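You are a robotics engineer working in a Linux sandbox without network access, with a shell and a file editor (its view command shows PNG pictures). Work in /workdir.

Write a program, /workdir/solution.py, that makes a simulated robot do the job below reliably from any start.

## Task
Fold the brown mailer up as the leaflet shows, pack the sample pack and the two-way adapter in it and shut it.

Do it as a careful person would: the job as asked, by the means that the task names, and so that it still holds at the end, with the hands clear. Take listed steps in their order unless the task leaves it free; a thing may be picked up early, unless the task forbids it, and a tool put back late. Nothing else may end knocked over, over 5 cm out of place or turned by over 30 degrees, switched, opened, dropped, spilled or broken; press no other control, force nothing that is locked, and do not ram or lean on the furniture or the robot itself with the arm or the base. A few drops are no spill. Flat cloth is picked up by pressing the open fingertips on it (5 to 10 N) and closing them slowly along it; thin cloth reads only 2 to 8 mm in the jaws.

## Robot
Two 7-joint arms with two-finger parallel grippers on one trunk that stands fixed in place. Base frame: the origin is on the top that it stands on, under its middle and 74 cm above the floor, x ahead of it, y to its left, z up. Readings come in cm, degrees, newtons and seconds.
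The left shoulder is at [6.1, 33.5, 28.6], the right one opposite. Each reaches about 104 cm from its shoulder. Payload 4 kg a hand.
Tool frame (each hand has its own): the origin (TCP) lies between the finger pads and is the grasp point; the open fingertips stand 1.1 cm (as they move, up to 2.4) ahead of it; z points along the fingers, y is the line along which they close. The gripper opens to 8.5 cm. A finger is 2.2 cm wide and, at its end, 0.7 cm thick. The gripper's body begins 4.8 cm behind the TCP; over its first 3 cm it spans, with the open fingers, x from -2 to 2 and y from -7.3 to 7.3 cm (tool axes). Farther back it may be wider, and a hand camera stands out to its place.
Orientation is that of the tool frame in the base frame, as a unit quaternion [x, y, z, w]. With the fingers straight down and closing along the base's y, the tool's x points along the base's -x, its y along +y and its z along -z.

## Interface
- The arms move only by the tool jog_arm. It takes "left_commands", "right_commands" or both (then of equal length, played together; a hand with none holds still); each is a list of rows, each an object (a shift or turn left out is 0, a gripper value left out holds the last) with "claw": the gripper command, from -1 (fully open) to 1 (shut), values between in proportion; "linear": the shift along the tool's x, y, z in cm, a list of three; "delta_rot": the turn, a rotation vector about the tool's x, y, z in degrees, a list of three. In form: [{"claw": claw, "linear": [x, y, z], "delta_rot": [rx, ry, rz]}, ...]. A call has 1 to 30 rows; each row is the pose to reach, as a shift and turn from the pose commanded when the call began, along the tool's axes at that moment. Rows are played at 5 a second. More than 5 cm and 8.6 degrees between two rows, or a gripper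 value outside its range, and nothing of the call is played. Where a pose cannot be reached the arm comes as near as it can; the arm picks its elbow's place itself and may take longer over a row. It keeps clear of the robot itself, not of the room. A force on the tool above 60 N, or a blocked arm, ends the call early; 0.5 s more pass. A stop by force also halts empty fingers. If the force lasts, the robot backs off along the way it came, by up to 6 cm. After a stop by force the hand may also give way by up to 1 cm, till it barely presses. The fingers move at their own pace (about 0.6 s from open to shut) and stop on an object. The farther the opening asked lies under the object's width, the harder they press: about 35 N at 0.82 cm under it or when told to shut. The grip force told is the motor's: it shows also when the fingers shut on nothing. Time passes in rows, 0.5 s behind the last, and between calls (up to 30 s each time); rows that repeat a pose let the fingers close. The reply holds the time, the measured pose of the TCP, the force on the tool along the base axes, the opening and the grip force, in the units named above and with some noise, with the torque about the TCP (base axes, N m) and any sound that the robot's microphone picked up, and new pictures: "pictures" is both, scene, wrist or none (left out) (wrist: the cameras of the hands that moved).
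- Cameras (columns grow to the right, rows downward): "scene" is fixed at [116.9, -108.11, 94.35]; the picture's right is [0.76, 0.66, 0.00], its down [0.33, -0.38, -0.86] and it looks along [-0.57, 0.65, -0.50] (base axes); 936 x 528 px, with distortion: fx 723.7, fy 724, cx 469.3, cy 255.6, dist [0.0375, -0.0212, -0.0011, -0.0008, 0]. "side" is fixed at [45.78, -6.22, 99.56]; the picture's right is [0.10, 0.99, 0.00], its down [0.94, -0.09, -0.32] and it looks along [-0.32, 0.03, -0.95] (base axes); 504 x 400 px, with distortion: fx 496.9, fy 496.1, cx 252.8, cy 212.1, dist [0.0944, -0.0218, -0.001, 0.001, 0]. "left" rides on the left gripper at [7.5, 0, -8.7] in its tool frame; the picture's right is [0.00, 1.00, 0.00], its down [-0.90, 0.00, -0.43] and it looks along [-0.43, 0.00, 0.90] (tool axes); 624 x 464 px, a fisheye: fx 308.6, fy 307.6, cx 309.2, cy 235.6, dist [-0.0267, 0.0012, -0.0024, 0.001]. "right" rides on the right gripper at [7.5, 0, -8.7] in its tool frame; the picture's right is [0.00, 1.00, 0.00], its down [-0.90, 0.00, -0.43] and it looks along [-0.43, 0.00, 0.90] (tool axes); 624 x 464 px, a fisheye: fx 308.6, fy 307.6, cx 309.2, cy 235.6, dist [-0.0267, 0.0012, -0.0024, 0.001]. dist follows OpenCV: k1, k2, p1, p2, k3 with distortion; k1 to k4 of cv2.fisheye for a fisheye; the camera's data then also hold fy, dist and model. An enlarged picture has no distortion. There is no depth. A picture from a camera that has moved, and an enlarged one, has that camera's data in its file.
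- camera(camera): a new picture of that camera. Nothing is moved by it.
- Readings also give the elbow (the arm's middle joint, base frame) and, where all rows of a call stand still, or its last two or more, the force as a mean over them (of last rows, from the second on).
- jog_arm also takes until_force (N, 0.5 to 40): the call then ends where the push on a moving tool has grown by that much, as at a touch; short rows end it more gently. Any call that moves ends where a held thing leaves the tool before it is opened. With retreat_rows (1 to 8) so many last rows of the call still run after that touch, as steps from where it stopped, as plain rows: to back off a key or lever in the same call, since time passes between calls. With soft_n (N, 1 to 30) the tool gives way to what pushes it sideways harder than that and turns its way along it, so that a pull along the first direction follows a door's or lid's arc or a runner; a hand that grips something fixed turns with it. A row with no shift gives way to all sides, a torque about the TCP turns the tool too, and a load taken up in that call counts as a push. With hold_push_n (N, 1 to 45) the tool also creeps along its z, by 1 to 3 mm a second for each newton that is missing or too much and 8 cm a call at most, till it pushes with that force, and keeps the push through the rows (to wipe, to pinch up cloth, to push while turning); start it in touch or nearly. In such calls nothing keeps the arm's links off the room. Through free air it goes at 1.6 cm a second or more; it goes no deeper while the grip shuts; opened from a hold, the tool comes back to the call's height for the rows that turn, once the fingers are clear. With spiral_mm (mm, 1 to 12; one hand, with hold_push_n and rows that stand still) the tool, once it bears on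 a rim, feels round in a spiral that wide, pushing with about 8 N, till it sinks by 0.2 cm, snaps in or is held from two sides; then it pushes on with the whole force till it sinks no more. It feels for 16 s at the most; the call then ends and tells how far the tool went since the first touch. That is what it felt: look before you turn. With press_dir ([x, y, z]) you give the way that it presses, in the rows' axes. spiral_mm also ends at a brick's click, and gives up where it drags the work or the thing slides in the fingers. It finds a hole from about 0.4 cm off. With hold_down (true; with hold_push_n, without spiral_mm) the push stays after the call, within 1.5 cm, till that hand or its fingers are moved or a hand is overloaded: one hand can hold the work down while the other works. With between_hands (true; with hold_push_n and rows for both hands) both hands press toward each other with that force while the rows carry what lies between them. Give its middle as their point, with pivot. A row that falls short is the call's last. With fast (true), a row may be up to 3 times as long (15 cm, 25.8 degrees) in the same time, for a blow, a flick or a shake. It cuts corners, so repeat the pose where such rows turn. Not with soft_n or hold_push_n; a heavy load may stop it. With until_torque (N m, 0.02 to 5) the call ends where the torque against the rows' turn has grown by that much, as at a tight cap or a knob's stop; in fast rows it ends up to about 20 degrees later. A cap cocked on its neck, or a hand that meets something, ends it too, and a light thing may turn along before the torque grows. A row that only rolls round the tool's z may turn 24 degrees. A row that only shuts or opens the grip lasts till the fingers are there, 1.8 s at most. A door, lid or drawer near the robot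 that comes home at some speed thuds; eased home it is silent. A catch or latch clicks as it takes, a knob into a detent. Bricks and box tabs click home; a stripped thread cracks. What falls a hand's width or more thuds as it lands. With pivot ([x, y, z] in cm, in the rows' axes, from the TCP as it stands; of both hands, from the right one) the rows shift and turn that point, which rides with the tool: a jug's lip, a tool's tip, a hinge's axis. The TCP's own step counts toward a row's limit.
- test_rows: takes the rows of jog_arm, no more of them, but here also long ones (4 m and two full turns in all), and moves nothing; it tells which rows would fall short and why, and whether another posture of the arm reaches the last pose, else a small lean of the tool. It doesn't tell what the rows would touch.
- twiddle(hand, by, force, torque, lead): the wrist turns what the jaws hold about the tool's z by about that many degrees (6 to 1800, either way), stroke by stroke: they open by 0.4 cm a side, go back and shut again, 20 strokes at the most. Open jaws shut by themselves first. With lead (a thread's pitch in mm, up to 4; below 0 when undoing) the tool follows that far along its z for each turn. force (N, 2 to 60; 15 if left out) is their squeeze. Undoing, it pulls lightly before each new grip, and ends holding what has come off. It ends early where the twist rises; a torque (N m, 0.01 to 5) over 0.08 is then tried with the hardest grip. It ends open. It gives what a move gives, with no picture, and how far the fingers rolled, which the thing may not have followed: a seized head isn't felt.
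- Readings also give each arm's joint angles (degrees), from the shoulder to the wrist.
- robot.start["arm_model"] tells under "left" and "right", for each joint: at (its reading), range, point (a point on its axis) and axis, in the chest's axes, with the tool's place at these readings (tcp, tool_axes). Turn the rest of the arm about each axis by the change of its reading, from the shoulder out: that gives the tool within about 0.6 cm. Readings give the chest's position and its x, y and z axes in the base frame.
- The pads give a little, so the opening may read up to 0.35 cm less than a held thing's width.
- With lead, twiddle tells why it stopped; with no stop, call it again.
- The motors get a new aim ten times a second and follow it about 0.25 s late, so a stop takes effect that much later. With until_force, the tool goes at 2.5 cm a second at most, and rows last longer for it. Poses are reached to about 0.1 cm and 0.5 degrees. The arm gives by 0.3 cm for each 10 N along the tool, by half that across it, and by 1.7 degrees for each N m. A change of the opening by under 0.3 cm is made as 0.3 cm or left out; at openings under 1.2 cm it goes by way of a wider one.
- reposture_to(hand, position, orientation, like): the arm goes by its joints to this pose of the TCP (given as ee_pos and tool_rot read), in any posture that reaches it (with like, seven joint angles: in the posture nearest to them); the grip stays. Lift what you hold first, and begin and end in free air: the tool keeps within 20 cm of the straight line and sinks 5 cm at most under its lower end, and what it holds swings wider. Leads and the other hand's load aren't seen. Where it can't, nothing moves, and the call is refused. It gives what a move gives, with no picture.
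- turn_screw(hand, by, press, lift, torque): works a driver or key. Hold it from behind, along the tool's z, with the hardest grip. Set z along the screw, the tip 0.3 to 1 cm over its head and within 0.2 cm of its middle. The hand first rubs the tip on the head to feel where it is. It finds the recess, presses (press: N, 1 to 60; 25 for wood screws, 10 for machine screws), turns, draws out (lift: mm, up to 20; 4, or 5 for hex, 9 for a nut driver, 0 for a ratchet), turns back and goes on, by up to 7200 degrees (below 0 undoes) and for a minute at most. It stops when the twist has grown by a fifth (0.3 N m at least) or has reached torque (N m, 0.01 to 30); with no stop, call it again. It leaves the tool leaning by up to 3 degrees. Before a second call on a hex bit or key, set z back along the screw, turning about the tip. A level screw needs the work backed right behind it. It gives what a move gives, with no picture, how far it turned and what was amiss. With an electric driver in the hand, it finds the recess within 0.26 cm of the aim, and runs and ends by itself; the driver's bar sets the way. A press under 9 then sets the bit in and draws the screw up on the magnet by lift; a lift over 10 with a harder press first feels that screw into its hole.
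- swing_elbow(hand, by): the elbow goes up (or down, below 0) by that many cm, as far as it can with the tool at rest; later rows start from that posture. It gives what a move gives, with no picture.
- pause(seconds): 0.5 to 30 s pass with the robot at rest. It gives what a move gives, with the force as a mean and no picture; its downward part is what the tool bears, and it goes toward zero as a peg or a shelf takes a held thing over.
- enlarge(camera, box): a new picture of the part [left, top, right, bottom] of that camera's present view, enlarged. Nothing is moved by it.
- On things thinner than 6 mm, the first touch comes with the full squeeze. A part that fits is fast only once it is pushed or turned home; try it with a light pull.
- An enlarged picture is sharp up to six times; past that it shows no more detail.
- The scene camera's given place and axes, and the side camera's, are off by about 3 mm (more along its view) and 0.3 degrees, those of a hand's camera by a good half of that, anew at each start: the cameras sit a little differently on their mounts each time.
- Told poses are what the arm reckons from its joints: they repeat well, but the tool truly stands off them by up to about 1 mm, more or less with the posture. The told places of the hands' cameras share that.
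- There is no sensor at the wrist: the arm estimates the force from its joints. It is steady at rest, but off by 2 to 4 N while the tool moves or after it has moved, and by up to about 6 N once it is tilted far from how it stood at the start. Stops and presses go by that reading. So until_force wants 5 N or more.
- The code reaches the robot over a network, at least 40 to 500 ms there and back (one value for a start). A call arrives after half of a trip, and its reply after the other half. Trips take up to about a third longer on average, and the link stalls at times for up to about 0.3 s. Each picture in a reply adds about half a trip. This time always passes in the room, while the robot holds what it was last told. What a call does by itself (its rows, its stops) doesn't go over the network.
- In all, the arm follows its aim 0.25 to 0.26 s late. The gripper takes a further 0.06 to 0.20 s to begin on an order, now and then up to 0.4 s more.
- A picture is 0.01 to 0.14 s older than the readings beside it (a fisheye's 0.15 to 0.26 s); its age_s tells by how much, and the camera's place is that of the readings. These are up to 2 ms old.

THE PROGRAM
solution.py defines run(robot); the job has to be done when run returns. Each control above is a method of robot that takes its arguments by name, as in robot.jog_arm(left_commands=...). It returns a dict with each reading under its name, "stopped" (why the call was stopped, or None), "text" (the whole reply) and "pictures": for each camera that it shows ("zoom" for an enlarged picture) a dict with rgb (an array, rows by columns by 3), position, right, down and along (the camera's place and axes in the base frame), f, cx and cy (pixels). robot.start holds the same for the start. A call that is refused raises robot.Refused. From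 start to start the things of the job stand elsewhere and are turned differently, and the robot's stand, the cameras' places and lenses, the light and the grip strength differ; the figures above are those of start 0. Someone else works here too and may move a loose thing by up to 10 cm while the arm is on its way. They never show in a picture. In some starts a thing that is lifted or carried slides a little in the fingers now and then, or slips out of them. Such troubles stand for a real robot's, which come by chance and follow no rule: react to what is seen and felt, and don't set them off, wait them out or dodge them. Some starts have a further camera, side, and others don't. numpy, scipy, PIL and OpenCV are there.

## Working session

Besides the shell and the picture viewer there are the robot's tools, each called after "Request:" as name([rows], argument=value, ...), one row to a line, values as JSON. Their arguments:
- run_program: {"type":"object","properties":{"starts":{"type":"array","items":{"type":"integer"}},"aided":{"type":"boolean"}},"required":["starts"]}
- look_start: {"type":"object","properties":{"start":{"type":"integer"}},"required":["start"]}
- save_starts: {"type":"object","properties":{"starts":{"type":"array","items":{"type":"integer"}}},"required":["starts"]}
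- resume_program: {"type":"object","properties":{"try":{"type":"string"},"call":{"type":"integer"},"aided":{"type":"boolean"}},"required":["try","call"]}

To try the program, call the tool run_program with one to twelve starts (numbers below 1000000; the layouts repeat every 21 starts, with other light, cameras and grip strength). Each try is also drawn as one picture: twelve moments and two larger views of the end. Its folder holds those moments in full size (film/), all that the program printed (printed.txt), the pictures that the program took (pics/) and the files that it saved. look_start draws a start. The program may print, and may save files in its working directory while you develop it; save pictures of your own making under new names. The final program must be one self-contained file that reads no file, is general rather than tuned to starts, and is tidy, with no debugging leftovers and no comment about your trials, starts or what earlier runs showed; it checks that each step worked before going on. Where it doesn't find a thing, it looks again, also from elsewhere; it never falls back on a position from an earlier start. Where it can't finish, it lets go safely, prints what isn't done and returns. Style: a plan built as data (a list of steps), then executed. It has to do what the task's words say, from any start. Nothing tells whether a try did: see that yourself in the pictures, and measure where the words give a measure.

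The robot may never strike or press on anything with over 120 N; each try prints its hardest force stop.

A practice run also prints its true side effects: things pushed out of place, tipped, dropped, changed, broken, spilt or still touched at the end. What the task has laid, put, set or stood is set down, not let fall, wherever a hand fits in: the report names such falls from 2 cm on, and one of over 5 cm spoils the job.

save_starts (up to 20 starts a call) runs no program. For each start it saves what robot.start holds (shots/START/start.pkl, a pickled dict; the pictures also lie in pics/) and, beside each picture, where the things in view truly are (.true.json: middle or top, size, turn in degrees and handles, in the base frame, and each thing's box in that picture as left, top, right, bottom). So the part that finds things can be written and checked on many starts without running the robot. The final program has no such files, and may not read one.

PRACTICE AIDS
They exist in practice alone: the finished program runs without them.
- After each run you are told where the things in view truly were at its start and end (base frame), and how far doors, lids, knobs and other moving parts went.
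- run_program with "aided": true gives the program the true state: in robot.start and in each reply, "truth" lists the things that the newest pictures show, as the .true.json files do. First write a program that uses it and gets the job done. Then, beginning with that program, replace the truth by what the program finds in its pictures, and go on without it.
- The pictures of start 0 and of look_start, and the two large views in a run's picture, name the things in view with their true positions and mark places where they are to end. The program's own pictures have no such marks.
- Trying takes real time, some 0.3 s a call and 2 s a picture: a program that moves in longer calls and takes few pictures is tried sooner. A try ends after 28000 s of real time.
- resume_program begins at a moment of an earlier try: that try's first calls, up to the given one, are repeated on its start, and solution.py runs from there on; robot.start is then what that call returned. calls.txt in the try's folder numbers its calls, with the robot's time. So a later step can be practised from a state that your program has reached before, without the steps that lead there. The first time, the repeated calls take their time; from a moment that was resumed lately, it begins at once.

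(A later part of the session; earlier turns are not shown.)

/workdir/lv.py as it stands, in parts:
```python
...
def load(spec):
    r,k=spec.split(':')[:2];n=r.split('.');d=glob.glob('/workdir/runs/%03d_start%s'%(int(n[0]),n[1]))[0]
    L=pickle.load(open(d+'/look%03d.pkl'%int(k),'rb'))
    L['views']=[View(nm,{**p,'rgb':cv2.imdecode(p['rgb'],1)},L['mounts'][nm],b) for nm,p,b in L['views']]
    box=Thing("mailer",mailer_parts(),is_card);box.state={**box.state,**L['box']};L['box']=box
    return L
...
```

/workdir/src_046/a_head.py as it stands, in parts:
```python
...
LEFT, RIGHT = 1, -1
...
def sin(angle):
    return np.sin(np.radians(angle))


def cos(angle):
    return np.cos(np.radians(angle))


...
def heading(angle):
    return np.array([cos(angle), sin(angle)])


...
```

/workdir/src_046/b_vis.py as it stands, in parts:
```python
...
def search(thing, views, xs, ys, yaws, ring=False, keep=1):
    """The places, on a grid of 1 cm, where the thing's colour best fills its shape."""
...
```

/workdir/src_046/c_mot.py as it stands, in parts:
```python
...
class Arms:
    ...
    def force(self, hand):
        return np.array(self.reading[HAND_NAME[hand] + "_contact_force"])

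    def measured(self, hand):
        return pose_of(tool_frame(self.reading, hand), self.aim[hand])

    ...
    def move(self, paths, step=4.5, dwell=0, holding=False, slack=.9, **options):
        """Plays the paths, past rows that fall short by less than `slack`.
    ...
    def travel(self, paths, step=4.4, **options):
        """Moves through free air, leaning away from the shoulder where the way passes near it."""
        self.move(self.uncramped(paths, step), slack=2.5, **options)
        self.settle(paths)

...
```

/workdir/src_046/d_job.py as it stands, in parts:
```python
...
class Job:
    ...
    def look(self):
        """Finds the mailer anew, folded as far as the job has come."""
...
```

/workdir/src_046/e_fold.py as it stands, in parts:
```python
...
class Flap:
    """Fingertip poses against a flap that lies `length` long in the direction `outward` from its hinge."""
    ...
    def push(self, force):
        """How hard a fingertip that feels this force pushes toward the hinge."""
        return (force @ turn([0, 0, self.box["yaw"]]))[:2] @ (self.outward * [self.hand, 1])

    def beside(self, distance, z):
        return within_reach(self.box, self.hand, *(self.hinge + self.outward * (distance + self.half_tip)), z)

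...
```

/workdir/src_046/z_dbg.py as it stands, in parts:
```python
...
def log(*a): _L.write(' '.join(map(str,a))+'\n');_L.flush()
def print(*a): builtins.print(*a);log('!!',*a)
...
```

Request:
run_program(starts=[111,119,120,123,107,122], aided=true)

```text
start 111: the program ran to its end; ended at 638 s after 513 calls; force stops 0; side effects: none; picture: runs/046_start111/film.png
truly, at the start (base frame, cm): brown mailer middle [15.5, 6.4, 0.2], turned 88.0 degrees; sample pack middle [1.2, -20.9, 1.0], turned -21.0 degrees; brown mailer inside top [15.1, 6.4, 0.3], turned 88.0 degrees; two-way adapter middle [22.2, 32.4, 1.0], turned -163.0 degrees; brown mailer left front ear middle [23.9, -5.6, 0.2], turned to -0.0 degrees (shut 90.0, open 0.0); brown mailer front wall middle [24.5, 6.0, 0.2], turned to 0.0 degrees (shut 90.0, open 0.0); brown mailer right front ear middle [24.8, 17.6, 0.2], turned to -0.0 degrees (shut 90.0, open 0.0); brown mailer left outer wall middle [15.0, -6.1, 0.2], turned to -0.0 degrees (shut 90.0, open 0.0); brown mailer left wall top middle [14.8, -9.6, 0.2], turned to 0.0 degrees (shut 90.0, open 0.0); brown mailer left inner wall middle [14.7, -13.0, 0.2], turned to 0.0 degrees (shut 90.0, open 0.0); brown mailer right outer wall middle [16.0, 18.9, 0.2], turned to -0.0 degrees (shut 90.0, open 0.0); brown mailer right wall top middle [16.1, 22.3, 0.2], turned to 0.0 degrees (shut 90.0, open 0.0); brown mailer left back ear middle [6.1, -4.9, 0.2], turned to 0.0 degrees (shut 90.0, open 0.0); brown mailer back wall middle [6.4, 6.7, 0.2], turned to -0.0 degrees (shut 90.0, open 0.0); brown mailer right inner wall middle [16.2, 25.8, 0.2], turned to 0.0 degrees (shut 90.0, open 0.0)
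truly, at the end (base frame, cm): brown mailer middle [31.7, 0.9, 0.2], turned 98.0 degrees; sample pack middle [24.9, -34.1, 1.0], turned 180.0 degrees; brown mailer inside top [31.3, 0.8, 0.3], turned 98.0 degrees; two-way adapter middle [26.1, 37.9, 1.0], turned 180.0 degrees; brown mailer left lid wing middle [27.3, -10.4, 12.3], turned to 0.0 degrees (shut 90.0, open 0.0); brown mailer right lid wing middle [24.4, 10.4, 12.3], turned to 0.1 degrees (shut 90.0, open 0.0); brown mailer left wall top middle [33.0, -8.1, 6.4], turned to 92.4 degrees (shut 90.0, open 0.0); brown mailer right inner wall middle [29.1, 19.1, 3.4], turned to -0.1 degrees (shut 90.0, open 0.0); brown mailer right front ear middle [33.8, 11.0, 3.3], turned to 73.7 degrees (shut 90.0, open 0.0); brown mailer left outer wall middle [33.1, -8.4, 3.3], turned to 89.6 degrees (shut 90.0, open 0.0); brown mailer left inner wall middle [33.0, -7.7, 3.3], turned to 87.0 degrees (shut 90.0, open 0.0); brown mailer right wall top middle [29.5, 16.6, 1.1], turned to 35.7 degrees (shut 90.0, open 0.0); brown mailer left front ear middle [36.4, -7.6, 3.3], turned to 89.5 degrees (shut 90.0, open 0.0); brown mailer right back ear middle [27.2, 9.6, 3.2], turned to 83.6 degrees (shut 90.0, open 0.0); brown mailer right outer wall middle [30.0, 13.2, 0.5], turned to 6.6 degrees (shut 90.0, open 0.0); brown mailer tuck flap middle [25.8, 0.0, 20.7], turned to -0.0 degrees (shut 90.0, open 0.0)
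truly, parts that move: brown mailer left front ear turns from 90 (shut) to 0 (open) degrees: -0 at the start, -48.5 to 148.7 on the way, 89.5 at the end; brown mailer front wall turns from 90 (shut) to 0 (open) degrees: 0 at the start, 0 to 152.2 on the way, 87.9 at the end; brown mailer right front ear turns from 90 (shut) to 0 (open) degrees: -0 at the start, -48.5 to 147.8 on the way, 73.7 at the end; brown mailer left outer wall turns from 90 (shut) to 0 (open) degrees: -0 at the start, -0 to 90.4 on the way, 89.6 at the end; brown mailer left wall top turns from 90 (shut) to 0 (open) degrees: 0 at the start, 0 to 94.9 on the way, 92.4 at the end; brown mailer left inner wall turns from 90 (shut) to 0 (open) degrees: 0 at the start, 0 to 111.5 on the way, 87 at the end; brown mailer right outer wall turns from 90 (shut) to 0 (open) degrees: -0 at the start, -0 to 10.8 on the way, 6.6 at the end; brown mailer right wall top turns from 90 (shut) to 0 (open) degrees: 0 at the start, 0 to 35.8 on the way, 35.7 at the end
Trouble with 'fold the first back ear in': the back ear does not stand.
Trouble with 'roll the second side wall in': the side flap is not between the fingers.
Trouble with 'roll the second side wall in': the side flap is not between the fingers.
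Trouble with 'roll the second side wall in': the side flap is not between the fingers.
Trouble with 'roll the second side wall in': the side flap is not between the fingers.

start 119: the program ran to its end; ended at 836 s after 586 calls; force stops 0; side effects: none; picture: runs/046_start119/film.png
truly, at the start (base frame, cm): brown mailer middle [20.8, -4.5, 0.2], turned 120.0 degrees; sample pack middle [28.3, -33.3, 1.0], turned -31.0 degrees; brown mailer inside top [20.4, -4.7, 0.3], turned 120.0 degrees; two-way adapter middle [6.8, 22.9, 1.0], turned -138.0 degrees; brown mailer front wall middle [28.6, 0.0, 0.2], turned to 0.0 degrees (shut 90.0, open 0.0); brown mailer left front ear middle [34.3, -10.2, 0.2], turned to -0.0 degrees (shut 90.0, open 0.0); brown mailer right front ear middle [22.8, 10.0, 0.2], turned to -0.0 degrees (shut 90.0, open 0.0); brown mailer left inner wall middle [30.3, -21.3, 0.2], turned to 0.0 degrees (shut 90.0, open 0.0); brown mailer left wall top middle [28.6, -18.4, 0.2], turned to 0.0 degrees (shut 90.0, open 0.0); brown mailer left outer wall middle [26.9, -15.3, 0.2], turned to -0.0 degrees (shut 90.0, open 0.0); brown mailer right outer wall middle [14.6, 6.4, 0.2], turned to -0.0 degrees (shut 90.0, open 0.0); brown mailer right wall top middle [12.9, 9.4, 0.2], turned to 0.0 degrees (shut 90.0, open 0.0); brown mailer left back ear middle [18.7, -19.0, 0.2], turned to 0.0 degrees (shut 90.0, open 0.0); brown mailer right inner wall middle [11.2, 12.4, 0.2], turned to 0.0 degrees (shut 90.0, open 0.0); brown mailer back wall middle [12.9, -8.9, 0.2], turned to -0.0 degrees (shut 90.0, open 0.0)
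truly, at the end (base frame, cm): brown mailer right wall top middle [29.0, 8.9, 6.4], turned to 93.1 degrees (shut 90.0, open 0.0); brown mailer left wall top middle [29.2, -9.1, 6.4], turned to 93.5 degrees (shut 90.0, open 0.0); brown mailer right outer wall middle [29.0, 9.3, 3.3], turned to 89.6 degrees (shut 90.0, open 0.0); brown mailer right lid wing middle [28.8, 8.2, 4.0], turned to 89.0 degrees (shut 90.0, open 0.0); brown mailer left lid wing middle [29.1, -8.4, 4.0], turned to 87.9 degrees (shut 90.0, open 0.0); brown mailer left outer wall middle [29.2, -9.4, 3.3], turned to 89.6 degrees (shut 90.0, open 0.0); brown mailer right inner wall middle [29.0, 8.6, 3.3], turned to 86.3 degrees (shut 90.0, open 0.0); brown mailer left inner wall middle [29.2, -8.8, 3.3], turned to 86.9 degrees (shut 90.0, open 0.0); brown mailer lid middle [28.9, -0.1, 6.4], turned to 91.3 degrees (shut 90.0, open 0.0); brown mailer tuck flap middle [34.7, 0.0, 3.5], turned to 88.2 degrees (shut 90.0, open 0.0); brown mailer front wall middle [35.0, 0.0, 3.3], turned to 89.8 degrees (shut 90.0, open 0.0); brown mailer back wall middle [23.2, -0.2, 3.3], turned to 89.5 degrees (shut 90.0, open 0.0)
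truly, parts that move: brown mailer front wall turns from 90 (shut) to 0 (open) degrees: 0 at the start, 0 to 150.2 on the way, 89.8 at the end; brown mailer left front ear turns from 90 (shut) to 0 (open) degrees: -0 at the start, -40.8 to 147.2 on the way, 89.5 at the end; brown mailer right front ear turns from 90 (shut) to 0 (open) degrees: -0 at the start, -40.8 to 147.3 on the way, 89.5 at the end; brown mailer left inner wall turns from 90 (shut) to 0 (open) degrees: 0 at the start, 0 to 115.1 on the way, 86.9 at the end; brown mailer left wall top turns from 90 (shut) to 0 (open) degrees: 0 at the start, 0 to 97.7 on the way, 93.5 at the end; brown mailer left outer wall turns from 90 (shut) to 0 (open) degrees: -0 at the start, -0 to 90.5 on the way, 89.6 at the end; brown mailer right outer wall turns from 90 (shut) to 0 (open) degrees: -0 at the start, -0 to 90.4 on the way, 89.6 at the end; brown mailer right wall top turns from 90 (shut) to 0 (open) degrees: 0 at the start, 0 to 98.4 on the way, 93.1 at the end
Trouble with 'pack the sample pack': the sample pack has moved.
Trouble with 'pack the sample pack': the sample pack is not in the box.

start 120: the program ran to its end; ended at 405 s after 306 calls; force stops 0; side effects: none; picture: runs/046_start120/film.png
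truly, at the start (base frame, cm): brown mailer middle [16.7, -12.4, 0.2], turned 65.0 degrees; sample pack middle [20.9, -39.9, 1.0], turned 133.0 degrees; brown mailer inside top [16.4, -12.3, 0.3], turned 65.0 degrees; two-way adapter middle [0.3, 23.7, 1.0], turned 88.0 degrees; brown mailer right front ear middle [29.7, -5.6, 0.2], turned to -0.0 degrees (shut 90.0, open 0.0); brown mailer right inner wall middle [24.9, 5.2, 0.2], turned to 0.0 degrees (shut 90.0, open 0.0)
truly, at the end (base frame, cm): brown mailer middle [30.1, 5.0, 0.2], turned 73.0 degrees; sample pack middle [20.9, -39.9, 1.0], turned 133.0 degrees; brown mailer inside top [29.7, 5.1, 0.3], turned 73.0 degrees; two-way adapter middle [24.0, 34.0, 1.0], turned -179.0 degrees; brown mailer left front ear middle [33.4, -8.1, 3.0], turned to -15.3 degrees (shut 90.0, open 0.0); brown mailer right inner wall middle [35.9, 23.5, 0.2], turned to -0.0 degrees (shut 90.0, open 0.0); brown mailer right wall top middle [34.9, 20.3, 0.2], turned to -0.0 degrees (shut 90.0, open 0.0); brown mailer right front ear middle [36.6, 12.7, 3.6], turned to 84.1 degrees (shut 90.0, open 0.0); brown mailer right outer wall middle [33.8, 16.9, 0.2], turned to 0.1 degrees (shut 90.0, open 0.0); brown mailer left wall top middle [25.3, -10.2, 0.2], turned to -0.0 degrees (shut 90.0, open 0.0); brown mailer left inner wall middle [24.2, -13.5, 0.2], turned to -0.0 degrees (shut 90.0, open 0.0); brown mailer right back ear middle [25.0, 18.8, 0.2], turned to 0.0 degrees (shut 90.0, open 0.0); brown mailer left outer wall middle [26.3, -6.9, 0.2], turned to 0.2 degrees (shut 90.0, open 0.0); brown mailer front wall middle [36.2, 3.1, 3.2], turned to 79.3 degrees (shut 90.0, open 0.0); brown mailer right lid wing middle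 [16.0, 20.5, 0.2], turned to 0.2 degrees (shut 90.0, open 0.0); brown mailer left back ear middle [18.1, -3.4, 0.2], turned to 0.1 degrees (shut 90.0, open 0.0)
truly, parts that move: brown mailer right front ear turns from 90 (shut) to 0 (open) degrees: -0 at the start, -35.6 to 147.1 on the way, 84.1 at the end; brown mailer right inner wall turns from 90 (shut) to 0 (open) degrees: 0 at the start, 0 to 0 on the way, -0 at the end; brown mailer right wall top turns from 90 (shut) to 0 (open) degrees: 0 at the start, 0 to 0 on the way, -0 at the end; brown mailer left front ear turns from 90 (shut) to 0 (open) degrees: -0 at the start, -35.6 to -0 on the way, -15.3 at the end; brown mailer right outer wall turns from 90 (shut) to 0 (open) degrees: -0 at the start, -0 to 0.3 on the way, 0.1 at the end; brown mailer front wall turns from 90 (shut) to 0 (open) degrees: 0 at the start, 0 to 148.8 on the way, 79.3 at the end; brown mailer left wall top turns from 90 (shut) to 0 (open) degrees: 0 at the start, 0 to 0 on the way, -0 at the end; brown mailer right back ear turns from 90 (shut) to 0 (open) degrees: 0 at the start, -0.2 to 0.2 on the way, 0 at the end
Trouble with 'fold the first back ear in': the back ear does not stand.
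Trouble with 'fold the first back ear in': the back ear does not stand.
Trouble with 'fold the first back ear in': the back ear does not stand.
Trouble with 'fold the first back ear in': the back ear does not stand.
Trouble with 'fold the first back ear in': the back ear does not stand.
Trouble with 'fold the first back ear in': the back ear does not stand.

start 123: the program ran to its end; ended at 519 s after 406 calls; force stops 0; side effects: mailer on the floor; picture: runs/046_start123/film.png
truly, at the start (base frame, cm): brown mailer middle [13.9, 12.7, 0.2], turned 106.0 degrees; sample pack middle [9.3, -15.4, 1.0], turned 31.0 degrees; brown mailer inside top [13.6, 12.6, 0.3], turned 106.0 degrees; two-way adapter middle [-0.8, 46.9, 1.0], turned -67.0 degrees; brown mailer left front ear middle [25.7, 3.9, 0.2], turned to -0.0 degrees (shut 90.0, open 0.0); brown mailer left wall top middle [18.2, -2.7, 0.2], turned to 0.0 degrees (shut 90.0, open 0.0); brown mailer left inner wall middle [19.2, -6.0, 0.2], turned to 0.0 degrees (shut 90.0, open 0.0); brown mailer left outer wall middle [17.3, 0.6, 0.2], turned to -0.0 degrees (shut 90.0, open 0.0); brown mailer front wall middle [22.6, 15.1, 0.2], turned to 0.0 degrees (shut 90.0, open 0.0); brown mailer left back ear middle [8.5, -0.9, 0.2], turned to 0.0 degrees (shut 90.0, open 0.0); brown mailer right front ear middle [19.4, 26.3, 0.2], turned to -0.0 degrees (shut 90.0, open 0.0); brown mailer back wall middle [5.2, 10.2, 0.2], turned to -0.0 degrees (shut 90.0, open 0.0)
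truly, at the end (base frame, cm): brown mailer middle [29.4, 9.0, -69.9], turned 169.0 degrees; sample pack middle [20.1, -33.9, 1.0], turned 0.0 degrees; brown mailer inside top [29.3, 8.6, -70.0], turned 169.0 degrees; two-way adapter middle [15.2, 48.1, 1.0], turned 180.0 degrees
truly, parts that move: brown mailer left front ear turns from 90 (shut) to 0 (open) degrees: -0 at the start, -26.1 to 144.3 on the way, 88.9 at the end; brown mailer left wall top turns from 90 (shut) to 0 (open) degrees: 0 at the start, 0 to 50.5 on the way, 22.9 at the end; brown mailer left inner wall turns from 90 (shut) to 0 (open) degrees: 0 at the start, -0.8 to 11 on the way, -0.8 at the end; brown mailer left outer wall turns from 90 (shut) to 0 (open) degrees: -0 at the start, -0 to 90.4 on the way, 65.3 at the end; brown mailer front wall turns from 90 (shut) to 0 (open) degrees: 0 at the start, 0 to 145.9 on the way, 83.7 at the end; brown mailer left back ear turns from 90 (shut) to 0 (open) degrees: 0 at the start, 0 to 146.8 on the way, 84.6 at the end; brown mailer right front ear turns from 90 (shut) to 0 (open) degrees: -0 at the start, -26.1 to 144.6 on the way, 82.2 at the end; brown mailer back wall turns from 90 (shut) to 0 (open) degrees: -0 at the start, -0.1 to 89.5 on the way, 44 at the end
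Trouble with 'roll the first side wall in': an arm fell short.
Trouble with 'roll the first side wall in': an arm fell short.
The right hand could not back off: an arm fell short.
Trouble with 'roll the first side wall in': an arm fell short.
Trouble with 'roll the first side wall in': an arm fell short.

start 107: the program ran to its end; ended at 706 s after 556 calls; force stops 0; side effects: none; picture: runs/046_start107/film.png
truly, at the start (base frame, cm): brown mailer middle [24.1, 10.6, 0.2], turned 93.0 degrees; sample pack middle [25.6, -25.4, 1.0], turned 106.0 degrees; brown mailer inside top [23.7, 10.6, 0.3], turned 93.0 degrees; two-way adapter middle [27.3, 41.7, 1.0], turned 15.0 degrees; brown mailer left front ear middle [33.7, -0.4, 0.2], turned to -0.0 degrees (shut 90.0, open 0.0); brown mailer left wall top middle [25.1, -5.3, 0.2], turned to 0.0 degrees (shut 90.0, open 0.0); brown mailer left outer wall middle [24.9, -1.8, 0.2], turned to -0.0 degrees (shut 90.0, open 0.0); brown mailer left inner wall middle [25.3, -8.7, 0.2], turned to 0.0 degrees (shut 90.0, open 0.0); brown mailer front wall middle [33.1, 11.2, 0.2], turned to 0.0 degrees (shut 90.0, open 0.0); brown mailer right front ear middle [32.3, 22.8, 0.2], turned to -0.0 degrees (shut 90.0, open 0.0); brown mailer left back ear middle [15.9, -1.5, 0.2], turned to 0.0 degrees (shut 90.0, open 0.0); brown mailer right inner wall middle [23.0, 30.0, 0.2], turned to 0.0 degrees (shut 90.0, open 0.0); brown mailer right wall top middle [23.2, 26.6, 0.2], turned to 0.0 degrees (shut 90.0, open 0.0); brown mailer right outer wall middle [23.4, 23.1, 0.2], turned to -0.0 degrees (shut 90.0, open 0.0); brown mailer back wall middle [15.1, 10.1, 0.2], turned to -0.0 degrees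 (shut 90.0, open 0.0); brown mailer left lid wing middle [6.8, -1.0, 0.2], turned to 0.0 degrees (shut 90.0, open 0.0)
truly, at the end (base frame, cm): brown mailer right wall top middle [29.2, 9.0, 6.4], turned to 93.1 degrees (shut 90.0, open 0.0); brown mailer left wall top middle [29.3, -9.1, 6.4], turned to 93.9 degrees (shut 90.0, open 0.0); brown mailer right outer wall middle [29.2, 9.3, 3.3], turned to 89.6 degrees (shut 90.0, open 0.0); brown mailer right lid wing middle [29.1, 8.2, 4.0], turned to 89.0 degrees (shut 90.0, open 0.0); brown mailer left lid wing middle [29.1, -8.3, 4.0], turned to 88.0 degrees (shut 90.0, open 0.0); brown mailer left outer wall middle [29.3, -9.4, 3.3], turned to 89.6 degrees (shut 90.0, open 0.0); brown mailer right inner wall middle [29.2, 8.6, 3.3], turned to 86.2 degrees (shut 90.0, open 0.0); brown mailer left inner wall middle [29.3, -8.7, 3.3], turned to 86.4 degrees (shut 90.0, open 0.0); brown mailer lid middle [29.1, 0.0, 6.4], turned to 91.1 degrees (shut 90.0, open 0.0); brown mailer tuck flap middle [34.8, 0.0, 3.5], turned to 88.5 degrees (shut 90.0, open 0.0); brown mailer front wall middle [35.2, 0.0, 3.3], turned to 89.9 degrees (shut 90.0, open 0.0); brown mailer back wall middle [23.3, -0.1, 3.3], turned to 89.6 degrees (shut 90.0, open 0.0)
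truly, parts that move: brown mailer left front ear turns from 90 (shut) to 0 (open) degrees: -0 at the start, -49.6 to 147.9 on the way, 89.5 at the end; brown mailer left wall top turns from 90 (shut) to 0 (open) degrees: 0 at the start, 0 to 98.3 on the way, 93.9 at the end; brown mailer left outer wall turns from 90 (shut) to 0 (open) degrees: -0 at the start, -0 to 90.4 on the way, 89.6 at the end; brown mailer left inner wall turns from 90 (shut) to 0 (open) degrees: 0 at the start, 0 to 108.8 on the way, 86.4 at the end; brown mailer front wall turns from 90 (shut) to 0 (open) degrees: 0 at the start, 0 to 152.5 on the way, 89.9 at the end; brown mailer right front ear turns from 90 (shut) to 0 (open) degrees: -0 at the start, -49.6 to 152.8 on the way, 89.5 at the end; brown mailer left back ear turns from 90 (shut) to 0 (open) degrees: 0 at the start, 0 to 143.8 on the way, 89.5 at the end; brown mailer right inner wall turns from 90 (shut) to 0 (open) degrees: 0 at the start, 0 to 110.1 on the way, 86.2 at the end
Trouble with 'pack the sample pack': stopped in row 2 (right hand): the held thing left the tool; the commanded pose is now the measured one.
Trouble with 'pack the sample pack': the sample pack is not in the box.

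start 122: the program ran to its end; ended at 580 s after 554 calls; force stops 0; side effects: none; picture: runs/046_start122/film.png
truly, at the start (base frame, cm): brown mailer middle [18.4, -5.1, 0.2], turned 123.0 degrees; sample pack middle [26.8, -31.6, 1.0], turned -20.0 degrees; brown mailer inside top [18.0, -5.4, 0.3], turned 123.0 degrees; two-way adapter middle [26.2, 23.5, 1.0], turned -91.0 degrees; brown mailer left inner wall middle [28.8, -21.5, 0.2], turned to 0.0 degrees (shut 90.0, open 0.0); brown mailer left wall top middle [27.0, -18.6, 0.2], turned to 0.0 degrees (shut 90.0, open 0.0); brown mailer front wall middle [26.0, -0.3, 0.2], turned to 0.0 degrees (shut 90.0, open 0.0); brown mailer left front ear middle [32.1, -10.1, 0.2], turned to -0.0 degrees (shut 90.0, open 0.0); brown mailer right front ear middle [19.6, 9.4, 0.2], turned to -0.0 degrees (shut 90.0, open 0.0); brown mailer left outer wall middle [25.1, -15.7, 0.2], turned to -0.0 degrees (shut 90.0, open 0.0)
truly, at the end (base frame, cm): brown mailer right wall top middle [29.0, 8.9, 6.4], turned to 92.8 degrees (shut 90.0, open 0.0); brown mailer left wall top middle [28.9, -9.1, 6.4], turned to 93.3 degrees (shut 90.0, open 0.0); brown mailer right outer wall middle [29.0, 9.3, 3.3], turned to 89.6 degrees (shut 90.0, open 0.0); brown mailer right lid wing middle [28.8, 8.2, 4.0], turned to 89.0 degrees (shut 90.0, open 0.0); brown mailer left outer wall middle [28.9, -9.4, 3.3], turned to 89.6 degrees (shut 90.0, open 0.0); brown mailer left lid wing middle [28.8, -8.4, 4.0], turned to 87.9 degrees (shut 90.0, open 0.0); brown mailer right inner wall middle [29.0, 8.6, 3.3], turned to 86.5 degrees (shut 90.0, open 0.0); brown mailer left inner wall middle [29.0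, -8.8, 3.3], turned to 87.1 degrees (shut 90.0, open 0.0); brown mailer lid middle [28.8, -0.1, 6.4], turned to 91.5 degrees (shut 90.0, open 0.0); brown mailer tuck flap middle [34.5, -0.1, 3.5], turned to 88.0 degrees (shut 90.0, open 0.0); brown mailer front wall middle [34.9, -0.1, 3.3], turned to 90.1 degrees (shut 90.0, open 0.0); brown mailer back wall middle [23.1, -0.1, 3.3], turned to 89.4 degrees (shut 90.0, open 0.0)
truly, parts that move: brown mailer left inner wall turns from 90 (shut) to 0 (open) degrees: 0 at the start, 0 to 118 on the way, 87.1 at the end; brown mailer left wall top turns from 90 (shut) to 0 (open) degrees: 0 at the start, 0 to 98 on the way, 93.3 at the end; brown mailer front wall turns from 90 (shut) to 0 (open) degrees: 0 at the start, 0 to 151.4 on the way, 90.1 at the end; brown mailer left front ear turns from 90 (shut) to 0 (open) degrees: -0 at the start, -45.4 to 146.3 on the way, 89.5 at the end; brown mailer right front ear turns from 90 (shut) to 0 (open) degrees: -0 at the start, -45.4 to 147.2 on the way, 89.5 at the end; brown mailer left outer wall turns from 90 (shut) to 0 (open) degrees: -0 at the start, -0 to 90.5 on the way, 89.6 at the end; brown mailer left back ear turns from 90 (shut) to 0 (open) degrees: 0 at the start, 0 to 145.9 on the way, 89.5 at the end; brown mailer right outer wall turns from 90 (shut) to 0 (open) degrees: -0 at the start, -0 to 90.4 on the way, 89.6 at the end
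```

```bash
cd /workdir && python3 sm.py 46.111 s 16 16 | cut -c1-150 | head -24; echo; python3 sm.py 46.120 s 4 8 | grep -v '^I \|test' | cut -c1-150 | head -40
```

```text
== 16 roll the second side wall in #405 t482
L 56 #413 side_state<roll_side s0.90 err 0.00,-0.08,0.2
. #415 t490 raise_side<roll_side b@[31.6,0.7,1.2] 98/6
. #417 t492 raise_side<roll_side fw=89 OL=11 TL=10 IL=9 b@[31.7,0.8,0.3] 98/1
. #419 t498 raise_side<roll_side fw=87 feL=73 OL=6 IL=-0
. #423 t507 squeeze_side<roll_side TL=35
. #426 t512 squeeze_side<roll_side beL=87
. #427 t513 squeeze_side<roll_side beL=89
!! Trouble with 'roll the second side wall in': the side flap is not between the fingers.
. #432 t519 let_go<back_off beL=84
L 57 #442 side_state<roll_side s0.85 err 0.06,-0.09,-0.1
. #451 t548 squeeze_side<roll_side beL=87
. #452 t549 squeeze_side<roll_side beL=90
!! Trouble with 'roll the second side wall in': the side flap is not between the fingers.
. #457 t555 let_go<back_off beL=84
L 58 #467 side_state<roll_side s0.86 err 0.06,-0.07,-0.1
. #476 t583 squeeze_side<roll_side beL=87
. #478 t585 squeeze_side<roll_side beL=89
!! Trouble with 'roll the second side wall in': the side flap is not between the fingers.
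. #482 t590 let_go<back_off beL=84
L 59 #492 side_state<roll_side s0.86 err 0.07,-0.03,-0.1
. #501 t620 squeeze_side<roll_side beL=86
. #502 t621 squeeze_side<roll_side beL=88
. #503 t622 squeeze_side<roll_side beL=89

== 4 slide the mailer out to the work place #77 t92
L 13 #81 carry_blank s0.87 err 0.15,0.03,-0.3 
L 14 #87 carry_blank s0.82 err 0.18,-0.01,-0.1 
. #89 t101 pinch<carry_blank b@[16.9,-12.6,0.2] 65/0
. #90 t105 carry_blank b@[29.9,4.8,0.2] 72/0
L 15 #97 carry_blank s0.81 err 0.20,-0.07,0.2 fw-11
== 5 lay the sample pack within reach #97 t111
L 16 #101 is_amiss<make_room s0.82 err 0.15,-0.05,0.1 fw-11
== 6 lay the adapter within reach #105 t111
L 18 #109 is_amiss<make_room s0.88 err 0.14,-0.05,0.1 fw+3
G adapter (1, -91, 28, [25.0, 34.0, 9.0, 0.0]) 1s
. #125 t134 pick<carry_aside t@[0.4,23.6,3.1] 87/0
. #126 t140 follow<carry_aside t@[24.0,33.8,9.2] -179/1
. #131 t142 set_down<carry_aside t@[23.9,34.0,9.2] -179/1
. #132 t145 set_down<carry_aside t@[23.9,34.0,3.6] -179/1
. #133 t147 set_down<carry_aside t@[23.9,34.0,1.1] -179/1
L 22 #141 is_amiss<make_room s0.82 err 0.11,-0.05,0.1 fw-11
== 7 fold the first front ear in #145 t156
L 24 #150 press_floor<hold_floor s0.87 err 0.12,-0.03,0.0 
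L 25 #156 press_floor<hold_floor s0.84 err 0.14,0.02,0.1 fw-6
. #158 t176 fold_front_ear fw=83 feL=147
. #160 t182 fold_front_ear fw=79 feL=84
L 26 #165 s0.91 err 0.17,0.03,0.1 
A feL 86.2 true 84.3
== 8 fold the first back ear in #165 t184
L 27 #169 hold_floor<fold_back_ear s0.91 err 0.17,0.02,0.1 
. #171 t193 lift_flap<fold_back_ear LF(-2,-0,7)w0.0 
. #172 t194 lift_flap<fold_back_ear LF(-0,7,7)w0.0 
. #173 t195 lift_flap<fold_back_ear LF(-1,5,7)w0.0 
. #174 t196 lift_flap<fold_back_ear LF(-0,5,6)w0.0 
. #175 t197 lift_flap<fold_back_ear LF(0,7,10)w0.0 
. #176 t198 lift_flap<fold_back_ear LF(0,6,9)w0.0 
. #177 t199 lift_flap<fold_back_ear LF(0,7,11)w0.0 
. #178 t200 lift_flap<fold_back_ear LF(0,7,14)w0.0 
L 28 #188 s0.81 err 0.09,0.04,0.1
A beL -0.3 true 0.0
!! Trouble with 'fold the first back ear in': the back ear does not stand.
L 29 #193 hold_floor<fold_back_ear s0.92 err 0.09,0.07,0.2 
. #195 t229 lift_flap<fold_back_ear LF(-3,1,7)w0.0 
. #196 t231 lift_flap<fold_back_ear LF(1,7,11)w0.0 
```

```bash
cd /workdir && python3 - <<'E'
import glob,re
for d in sorted(glob.glob('runs/04[46]*')):
    cur=[];out=[]
    for l in open(d+'/log.txt'):
        if 'lift_flap<fold_back_ear' in l:
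            m=re.search(r'([LR])F\((.*?)\)',l);e=re.search(r'be[LR]=(\d+)',l)
            cur.append((m[2].split(',',1)[1].replace('-','') if m else '')+(f'^{e[1]}' if e else ''))
        if l.startswith('A be'): out.append(l.split()[1][2]+':'+' '.join(cur));cur=[]
    print(d[6:].replace('_start','.'),' | '.join(out[:4]))
E
python3 - <<'E'
from lv import *
L=load('46.120:27');b=L['box']
f=Flap(b,1,(9,8.6),(1,0),5.4);print(f.beside(5.4,-.2).round(2),b['yaw'])
L=load('46.111:27');b=L['box'];print(b.centre,b['yaw'])
E
```

```text
44.1 L:1,7 7,7 8,8 8,6^46 ^20 | R:1,7 4,7 6,7 9,8 9,6^45 ^20
44.13 L:1,7 6,8 7,8 9,8 11,7^44 ^19 | R:3,6 7,7 8,7 7,7 10,7 10,8^43 ^18
44.14 L:5,5 7,6 10,6 11,7^46 ^20 | R:4,7 7,8 9,8 9,6^46 ^20
44.15 R:0,7 6,4 7,5 9,4 8,6^45 ^19 | L:6,7 7,8 9,8 8,8^45 ^20
44.17 L:0,9 6,8 8,8 9,9 10,9^45 ^20 | R:1,6 5,5 7,6 9,6 9,4^46 ^20
44.18 L:1,7 8,5 6,3^48 ^21 | R:1,5 6,5 8,7 10,8 9,6^45 ^20
44.19 L:2,5 7,5 9,6 8,5^47 ^20 | R:1,6 6,7 8,8 9,6^47 ^20
44.2 L:5,4 8,5 9,5 10,7^47 ^20 | R:6,6 7,4 9,4 9,7^46 ^20
44.3 L:0,8 4,7 5,7 7,7 9,7 11,9^45 ^19 | R:1,9 6,8 8,7 9,8 9,8^45 ^19
44.6 L:0,6 7,6 10,6 7,5^47 ^21 | R:1,5 5,5 5,5 7,6 9,7 9,4^42 ^18
46.107 L:6,6 7,6 10,7 9,5^46 ^20 | R:2,6 3,7 6,7 8,7 11,8 12,10^44 ^19
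46.111 L:0,6 7,4 8,5 | L:1,6 4,9 8,9 12,9 10,8^46 ^20 | R:3,6 6,7 8,7 7,5^44 ^19
46.119 L:5,6 7,6 9,7 8,7^46 ^20 | R:3,8 4,10 5,9 6,10 8,10 9,10 12,12^43 ^19
46.120 L:0,7 7,7 5,7 5,6 7,10 6,9 7,11 7,14 | L:1,7 7,11 5,8 6,10 7,11 8,12 | L:1,6 5,7 3,7 4,6 6,12 7,12 7,14 7,13 | L:1,8 3,7 4,7 6,7 6,11 8,12 9,16
46.122 L:7,5 9,5 10,4^46 ^20 | R:1,10 6,11 8,10 9,10 8,5^45 ^19
46.123 L:2,7 7,8 12,9 9,6^47 ^20 | R:3,7 8,6 8,2^47 ^20
[ 26.54  21.98  -0.14 -17.89   2.85  -0.92   0.  ] 72.10528015488019
[29.87394259  6.00585174] 75.2944926515426
```

```bash
cd /workdir && cat > x1.py <<'E'
def experiment(job,key):
    arms=job.arms;hand=LEFT;job.look()
    for depth,y,lean in ((-.2,8.6,0),(-.35,8.6,0),(-.2,8.6,6),(-.2,7.6,-6)):
        flap=Flap(job.box,hand,(9,y),(1,0),5.4);out=heading(job.box['yaw'])
        def P(r,z):
            p=flap.beside(r,z);p[4:6]+=lean*out;p[2]+=.75*abs(sin(lean));return p
        arms.travel({hand:[P(6.2,10),P(6.2,1)]});arms.move({hand:P(6.2,depth)},step=.5,dwell=2);o=[]
        for r in (6.2,5.6,5.3,5.15,5,4.85,4.7,4.55,4.4):
            arms.move({hand:P(r,depth)},step=.5,dwell=1);m=arms.measured(hand);F=arms.force(hand)
            o.append('%.2f/%.2f(%.0f,%.0f)'%(r+(m-arms.aim[hand])[:2]@out,depth+m[2]-arms.aim[hand][2],flap.push(F),F[2]))
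        log('X',depth,y,lean,*o)
        arms.travel({hand:[P(6.2,depth),P(6.2,3)]})
E
python3 xb.py x1.py 46.120:8:0
```

```text
resume 046_start120 call 165 t 184.8
```

Request:
resume_program(try="046_start120", call=165, aided=true)

```text
start 120: the program ran to its end; ended at 245 s after 52 calls; force stops 0; side effects: mailer is still touched; picture: runs/047_start120/film.png
truly, at the start (base frame, cm): brown mailer middle [16.7, -12.4, 0.2], turned 65.0 degrees; sample pack middle [20.9, -39.9, 1.0], turned 133.0 degrees; brown mailer inside top [16.4, -12.3, 0.3], turned 65.0 degrees; two-way adapter middle [0.3, 23.7, 1.0], turned 88.0 degrees; brown mailer right front ear middle [29.7, -5.6, 0.2], turned to -0.0 degrees (shut 90.0, open 0.0); brown mailer right inner wall middle [24.9, 5.2, 0.2], turned to 0.0 degrees (shut 90.0, open 0.0)
truly, at the end (base frame, cm): brown mailer middle [30.0, 4.9, 0.2], turned 72.0 degrees; sample pack middle [20.9, -39.9, 1.0], turned 133.0 degrees; brown mailer inside top [29.6, 5.0, 0.3], turned 72.0 degrees; two-way adapter middle [24.0, 34.0, 1.0], turned -179.0 degrees; brown mailer right back ear middle [25.0, 18.7, 0.2], turned to 0.1 degrees (shut 90.0, open 0.0); brown mailer left outer wall middle [26.2, -7.0, 0.2], turned to 0.1 degrees (shut 90.0, open 0.0); brown mailer front wall middle [36.1, 3.0, 3.2], turned to 79.3 degrees (shut 90.0, open 0.0); brown mailer right wall top middle [34.8, 20.1, 0.2], turned to -0.0 degrees (shut 90.0, open 0.0); brown mailer back wall middle [21.3, 7.7, 0.2], turned to 0.1 degrees (shut 90.0, open 0.0); brown mailer right outer wall middle [33.8, 16.8, 0.2], turned to 0.2 degrees (shut 90.0, open 0.0); brown mailer right inner wall middle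 [35.9, 23.4, 0.2], turned to -0.0 degrees (shut 90.0, open 0.0); brown mailer left back ear middle [18.0, -3.5, 0.2], turned to 0.1 degrees (shut 90.0, open 0.0); brown mailer left front ear middle [33.3, -8.2, 3.0], turned to -15.4 degrees (shut 90.0, open 0.0); brown mailer left wall top middle [25.1, -10.3, 0.2], turned to -0.0 degrees (shut 90.0, open 0.0); brown mailer right lid wing middle [16.0, 20.4, 0.2], turned to 0.3 degrees (shut 90.0, open 0.0); brown mailer right front ear middle [36.5, 12.6, 3.6], turned to 84.2 degrees (shut 90.0, open 0.0)
truly, parts that move: brown mailer right front ear turns from 90 (shut) to 0 (open) degrees: -0 at the start, -35.6 to 147.1 on the way, 84.2 at the end; brown mailer right inner wall turns from 90 (shut) to 0 (open) degrees: 0 at the start, 0 to 0 on the way, -0 at the end; brown mailer right wall top turns from 90 (shut) to 0 (open) degrees: 0 at the start, 0 to 0 on the way, -0 at the end; brown mailer left front ear turns from 90 (shut) to 0 (open) degrees: -0 at the start, -35.6 to -0 on the way, -15.4 at the end; brown mailer right outer wall turns from 90 (shut) to 0 (open) degrees: -0 at the start, -0 to 0.3 on the way, 0.2 at the end; brown mailer front wall turns from 90 (shut) to 0 (open) degrees: 0 at the start, 0 to 148.8 on the way, 79.3 at the end; brown mailer left wall top turns from 90 (shut) to 0 (open) degrees: 0 at the start, 0 to 0 on the way, -0 at the end; brown mailer right back ear turns from 90 (shut) to 0 (open) degrees: 0 at the start, -0.2 to 0.2 on the way, 0.1 at the end
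```

```bash
cd /workdir && grep '^X\|b@' runs/047_start120/log.txt | cut -c1-250; python3 lv.py 46.120:28:b
```

```text
. #170 t190 experiment<run fw=79 feL=84 feR=-15 b@[29.9,4.9,0.2] 72/0 s@[20.9,-39.9,1.0] 133/0 t@[24.0,34.0,1.0] -179/0
X -0.2 8.6 0 6.23/-0.02(-1,3) 5.70/0.01(4,2) 5.38/-0.01(2,3) 5.22/-0.01(2,5) 5.05/0.01(2,4) 4.93/0.04(2,4) 4.86/0.17(6,8) 4.73/0.21(5,9) 4.60/0.20(5,8)
X -0.35 8.6 0 6.18/-0.01(-0,10) 5.81/-0.01(6,9) 5.55/-0.02(7,10) 5.40/-0.01(7,10) 5.25/-0.02(8,10) 5.05/-0.01(7,9) 4.92/0.09(6,11) 4.87/0.11(8,12) 4.70/0.20(8,16)
X -0.2 8.6 6 6.18/-0.04(-0,2) 5.63/-0.03(2,2) 5.32/-0.03(2,2) 5.12/-0.02(3,4) 5.00/-0.03(3,4) 4.92/0.05(5,8) 4.83/0.09(4,8) 4.70/0.13(4,10) 4.54/0.17(5,9)
X -0.2 7.6 -6 6.19/-0.05(0,4) 5.75/-0.05(4,7) 5.45/-0.05(5,6) 5.32/-0.04(5,8) 5.22/-0.03(7,8) 5.18/-0.02(9,5) 5.17/-0.04(13,9) 5.09/-0.04(16,6) 5.07/-0.04(19,7)
```

```bash
cd /workdir && cat > x1.py <<'E'
def experiment(job,key):
    arms=job.arms;hand=LEFT;job.look()
    for depth,y,lean,force in ((-.2,7.6,0,8),(-.2,8.6,-3,8),(-.2,8.6,-6,8),(-.2,8.6,-9,8),(-.2,8.6,-6,12),(-.2,8.6,-3,12)):
        flap=Flap(job.box,hand,(9,y),(1,0),5.4);out=heading(job.box['yaw'])
        def P(r,z):
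            p=flap.beside(r,z);p[4:6]+=lean*out;p[2]+=.75*abs(sin(lean));return p
        arms.travel({hand:[P(6.2,3),P(6.2,1)]});arms.move({hand:P(6.2,depth)},step=.5,dwell=2);o=[]
        for r in 5.4-np.arange(.25,1.2,.15):
            arms.move({hand:P(r,depth)},step=.5,dwell=1);m=arms.measured(hand);F=arms.force(hand)
            o.append('%.2f/%.2f(%.0f,%.0f)'%(r+(m-arms.aim[hand])[:2]@out,depth+m[2]-arms.aim[hand][2],flap.push(F),F[2]))
            if flap.push(F)>force: break
        arms.move({hand:[P(r*cos(a),r*sin(a)-.05) for a in (1,2,4,6,9,12)]})
        log('X',y,lean,force,*o,'->',_T['right back ear']['now'],round(flap.push(arms.force(hand))))
        arms.travel({hand:[P(r,.1),P(6.2,.1),P(6.2,2),P(3.5,2),P(3.5,.1),P(3.5,.1),P(3.5,3)]});log('X',_T['right back ear']['now'])
E
python3 xb.py x1.py 46.120:8:0
```

```text
resume 046_start120 call 165 t 184.8
```

Request:
resume_program(try="046_start120", call=165, aided=true)

```text
start 120: the program ran to its end; ended at 271 s after 66 calls; force stops 0; side effects: mailer is still touched; picture: runs/048_start120/film.png
truly, at the start (base frame, cm): brown mailer middle [16.7, -12.4, 0.2], turned 65.0 degrees; sample pack middle [20.9, -39.9, 1.0], turned 133.0 degrees; brown mailer inside top [16.4, -12.3, 0.3], turned 65.0 degrees; two-way adapter middle [0.3, 23.7, 1.0], turned 88.0 degrees; brown mailer right front ear middle [29.7, -5.6, 0.2], turned to -0.0 degrees (shut 90.0, open 0.0); brown mailer right inner wall middle [24.9, 5.2, 0.2], turned to 0.0 degrees (shut 90.0, open 0.0)
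truly, at the end (base frame, cm): brown mailer middle [30.0, 4.9, 0.2], turned 72.0 degrees; sample pack middle [20.9, -39.9, 1.0], turned 133.0 degrees; brown mailer inside top [29.6, 5.0, 0.3], turned 72.0 degrees; two-way adapter middle [24.0, 34.0, 1.0], turned -179.0 degrees; brown mailer right back ear middle [25.0, 18.7, 0.2], turned to 0.0 degrees (shut 90.0, open 0.0); brown mailer left outer wall middle [26.2, -7.0, 0.2], turned to 0.1 degrees (shut 90.0, open 0.0); brown mailer front wall middle [36.2, 3.0, 3.2], turned to 79.3 degrees (shut 90.0, open 0.0); brown mailer back wall middle [21.3, 7.7, 0.2], turned to 0.0 degrees (shut 90.0, open 0.0); brown mailer right outer wall middle [33.8, 16.8, 0.2], turned to 0.2 degrees (shut 90.0, open 0.0); brown mailer right wall top middle [34.8, 20.2, 0.2], turned to -0.0 degrees (shut 90.0, open 0.0); brown mailer left back ear middle [18.0, -3.4, 0.2], turned to 0.1 degrees (shut 90.0, open 0.0); brown mailer left front ear middle [33.3, -8.2, 3.0], turned to -15.4 degrees (shut 90.0, open 0.0); brown mailer right lid wing middle [16.0, 20.4, 0.2], turned to 0.2 degrees (shut 90.0, open 0.0); brown mailer left wall top middle [25.2, -10.3, 0.2], turned to -0.0 degrees (shut 90.0, open 0.0); brown mailer right inner wall middle [35.9, 23.4, 0.2], turned to -0.0 degrees (shut 90.0, open 0.0); brown mailer right front ear middle [36.5, 12.6, 3.6], turned to 84.2 degrees (shut 90.0, open 0.0)
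truly, parts that move: brown mailer right front ear turns from 90 (shut) to 0 (open) degrees: -0 at the start, -0 to 84.3 on the way, 84.2 at the end; brown mailer right inner wall turns from 90 (shut) to 0 (open) degrees: 0 at the start, 0 to 0 on the way, -0 at the end; brown mailer left outer wall turns from 90 (shut) to 0 (open) degrees: 0.1 at the start, 0.1 to 0.1 on the way, 0.1 at the end; brown mailer front wall turns from 90 (shut) to 0 (open) degrees: 79.3 at the start, 79.3 to 79.3 on the way, 79.3 at the end; brown mailer back wall turns from 90 (shut) to 0 (open) degrees: 0 at the start, 0 to 0.1 on the way, 0 at the end; brown mailer left back ear turns from 90 (shut) to 0 (open) degrees: 0.1 at the start, 0.1 to 0.1 on the way, 0.1 at the end; brown mailer left front ear turns from 90 (shut) to 0 (open) degrees: -15.5 at the start, -15.5 to -15.4 on the way, -15.4 at the end; brown mailer left wall top turns from 90 (shut) to 0 (open) degrees: -0 at the start, -0 to -0 on the way, -0 at the end
```

```bash
cd /workdir && grep '^X\|b@' runs/048_start120/log.txt | cut -c1-200
```

```text
. #170 t190 experiment<run fw=79 feL=84 feR=-15 b@[29.9,4.9,0.2] 72/0 s@[20.9,-39.9,1.0] 133/0 t@[24.0,34.0,1.0] -179/0
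X 7.6 0 8 5.35/0.01(4,6) 5.23/-0.01(5,6) 5.19/-0.01(8,6) -> 10.5 7
X 0.0
X 8.6 -3 8 5.16/-0.03(2,5) 5.00/-0.05(4,6) 4.90/0.11(4,9) 4.86/0.11(5,10) 4.75/0.17(6,11) 4.53/0.18(6,12) 4.40/0.20(6,11) -> 0.0 0
X 0.0
X 8.6 -6 8 5.33/-0.07(4,6) 5.17/-0.03(5,7) 5.05/-0.04(6,7) 4.94/0.07(6,9) 4.76/0.16(7,12) 4.62/0.17(6,12) 4.42/0.17(6,10) -> 0.0 1
X 0.0
X 8.6 -9 8 5.09/-0.04(2,3) 5.02/-0.05(3,4) 4.91/0.11(5,8) 4.84/0.10(6,11) 4.70/0.12(7,10) 4.49/0.13(6,9) 4.34/0.14(7,9) -> 0.0 0
X 0.0
X 8.6 -6 12 5.35/-0.06(5,7) 5.03/-0.03(3,3) 5.03/-0.03(5,6) 4.90/0.09(6,8) 4.75/0.16(6,12) 4.56/0.16(5,12) 4.36/0.19(6,10) -> 0.0 0
X 0.0
X 8.6 -3 12 5.25/-0.04(3,6) 5.12/-0.04(3,4) 4.97/-0.03(3,4) 4.97/0.07(7,10) 4.80/0.18(6,14) 4.63/0.16(8,13) 4.42/0.21(7,12) -> 0.0 1
X 0.0
```

```bash
cd /workdir && for d in runs/04[46]*; do grep -c 'lift_flap<raise_front' $d/log.txt; done | xargs; ls runs/046_start111/film; python3 sm.py 46.111 s 14 15 | cut -c1-140 | head -12;python3 sm.py 46.111 s 15 15 | cut -c1-140; python3 lv.py 46.111:57:b
```

```text
8 6 6 6 8 6 4 8 5 7 5 9 7 7 7 5
00_0s.png
01_57s.png
02_159s.png
03_224s.png
04_294s.png
05_372s.png
06_400s.png
07_461s.png
08_482s.png
09_524s.png
10_596s.png
11_638s.png
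== 14 roll the first side wall in #350 t411
L 53 #358 side_state<roll_side s0.97 err 0.00,-0.02,-0.2
. #360 t421 raise_side<roll_side OL=6 b@[31.8,1.1,1.1] 100/6
. #362 t424 raise_side<roll_side OL=1 OR=14 TR=7 IR=7 b@[31.9,1.0,0.2] 100/0
. #364 t429 raise_side<roll_side feR=89 beR=89 OR=88 TR=5 IR=4
. #365 t433 bend_over<roll_side OR=90 TR=68 IR=10
. #366 t435 bend_over<roll_side OR=87 TR=73
. #367 t438 squeeze_side<roll_side TR=94 IR=12
. #368 t439 squeeze_side<roll_side TR=88 IR=38
. #369 t440 squeeze_side<roll_side TR=90 IR=56
. #370 t441 squeeze_side<roll_side TR=94 IR=58
. #371 t443 squeeze_side<roll_side RF(-0,6,3)w2.3 OR=90 TR=84 IR=81
== 15 change hands #395 t465
L 55 #399 take_wall s0.86 err 0.02,0.07,0.5 fw+3
. #403 t477 let_go<take_wall fw=91 feL=69 beL=84
```

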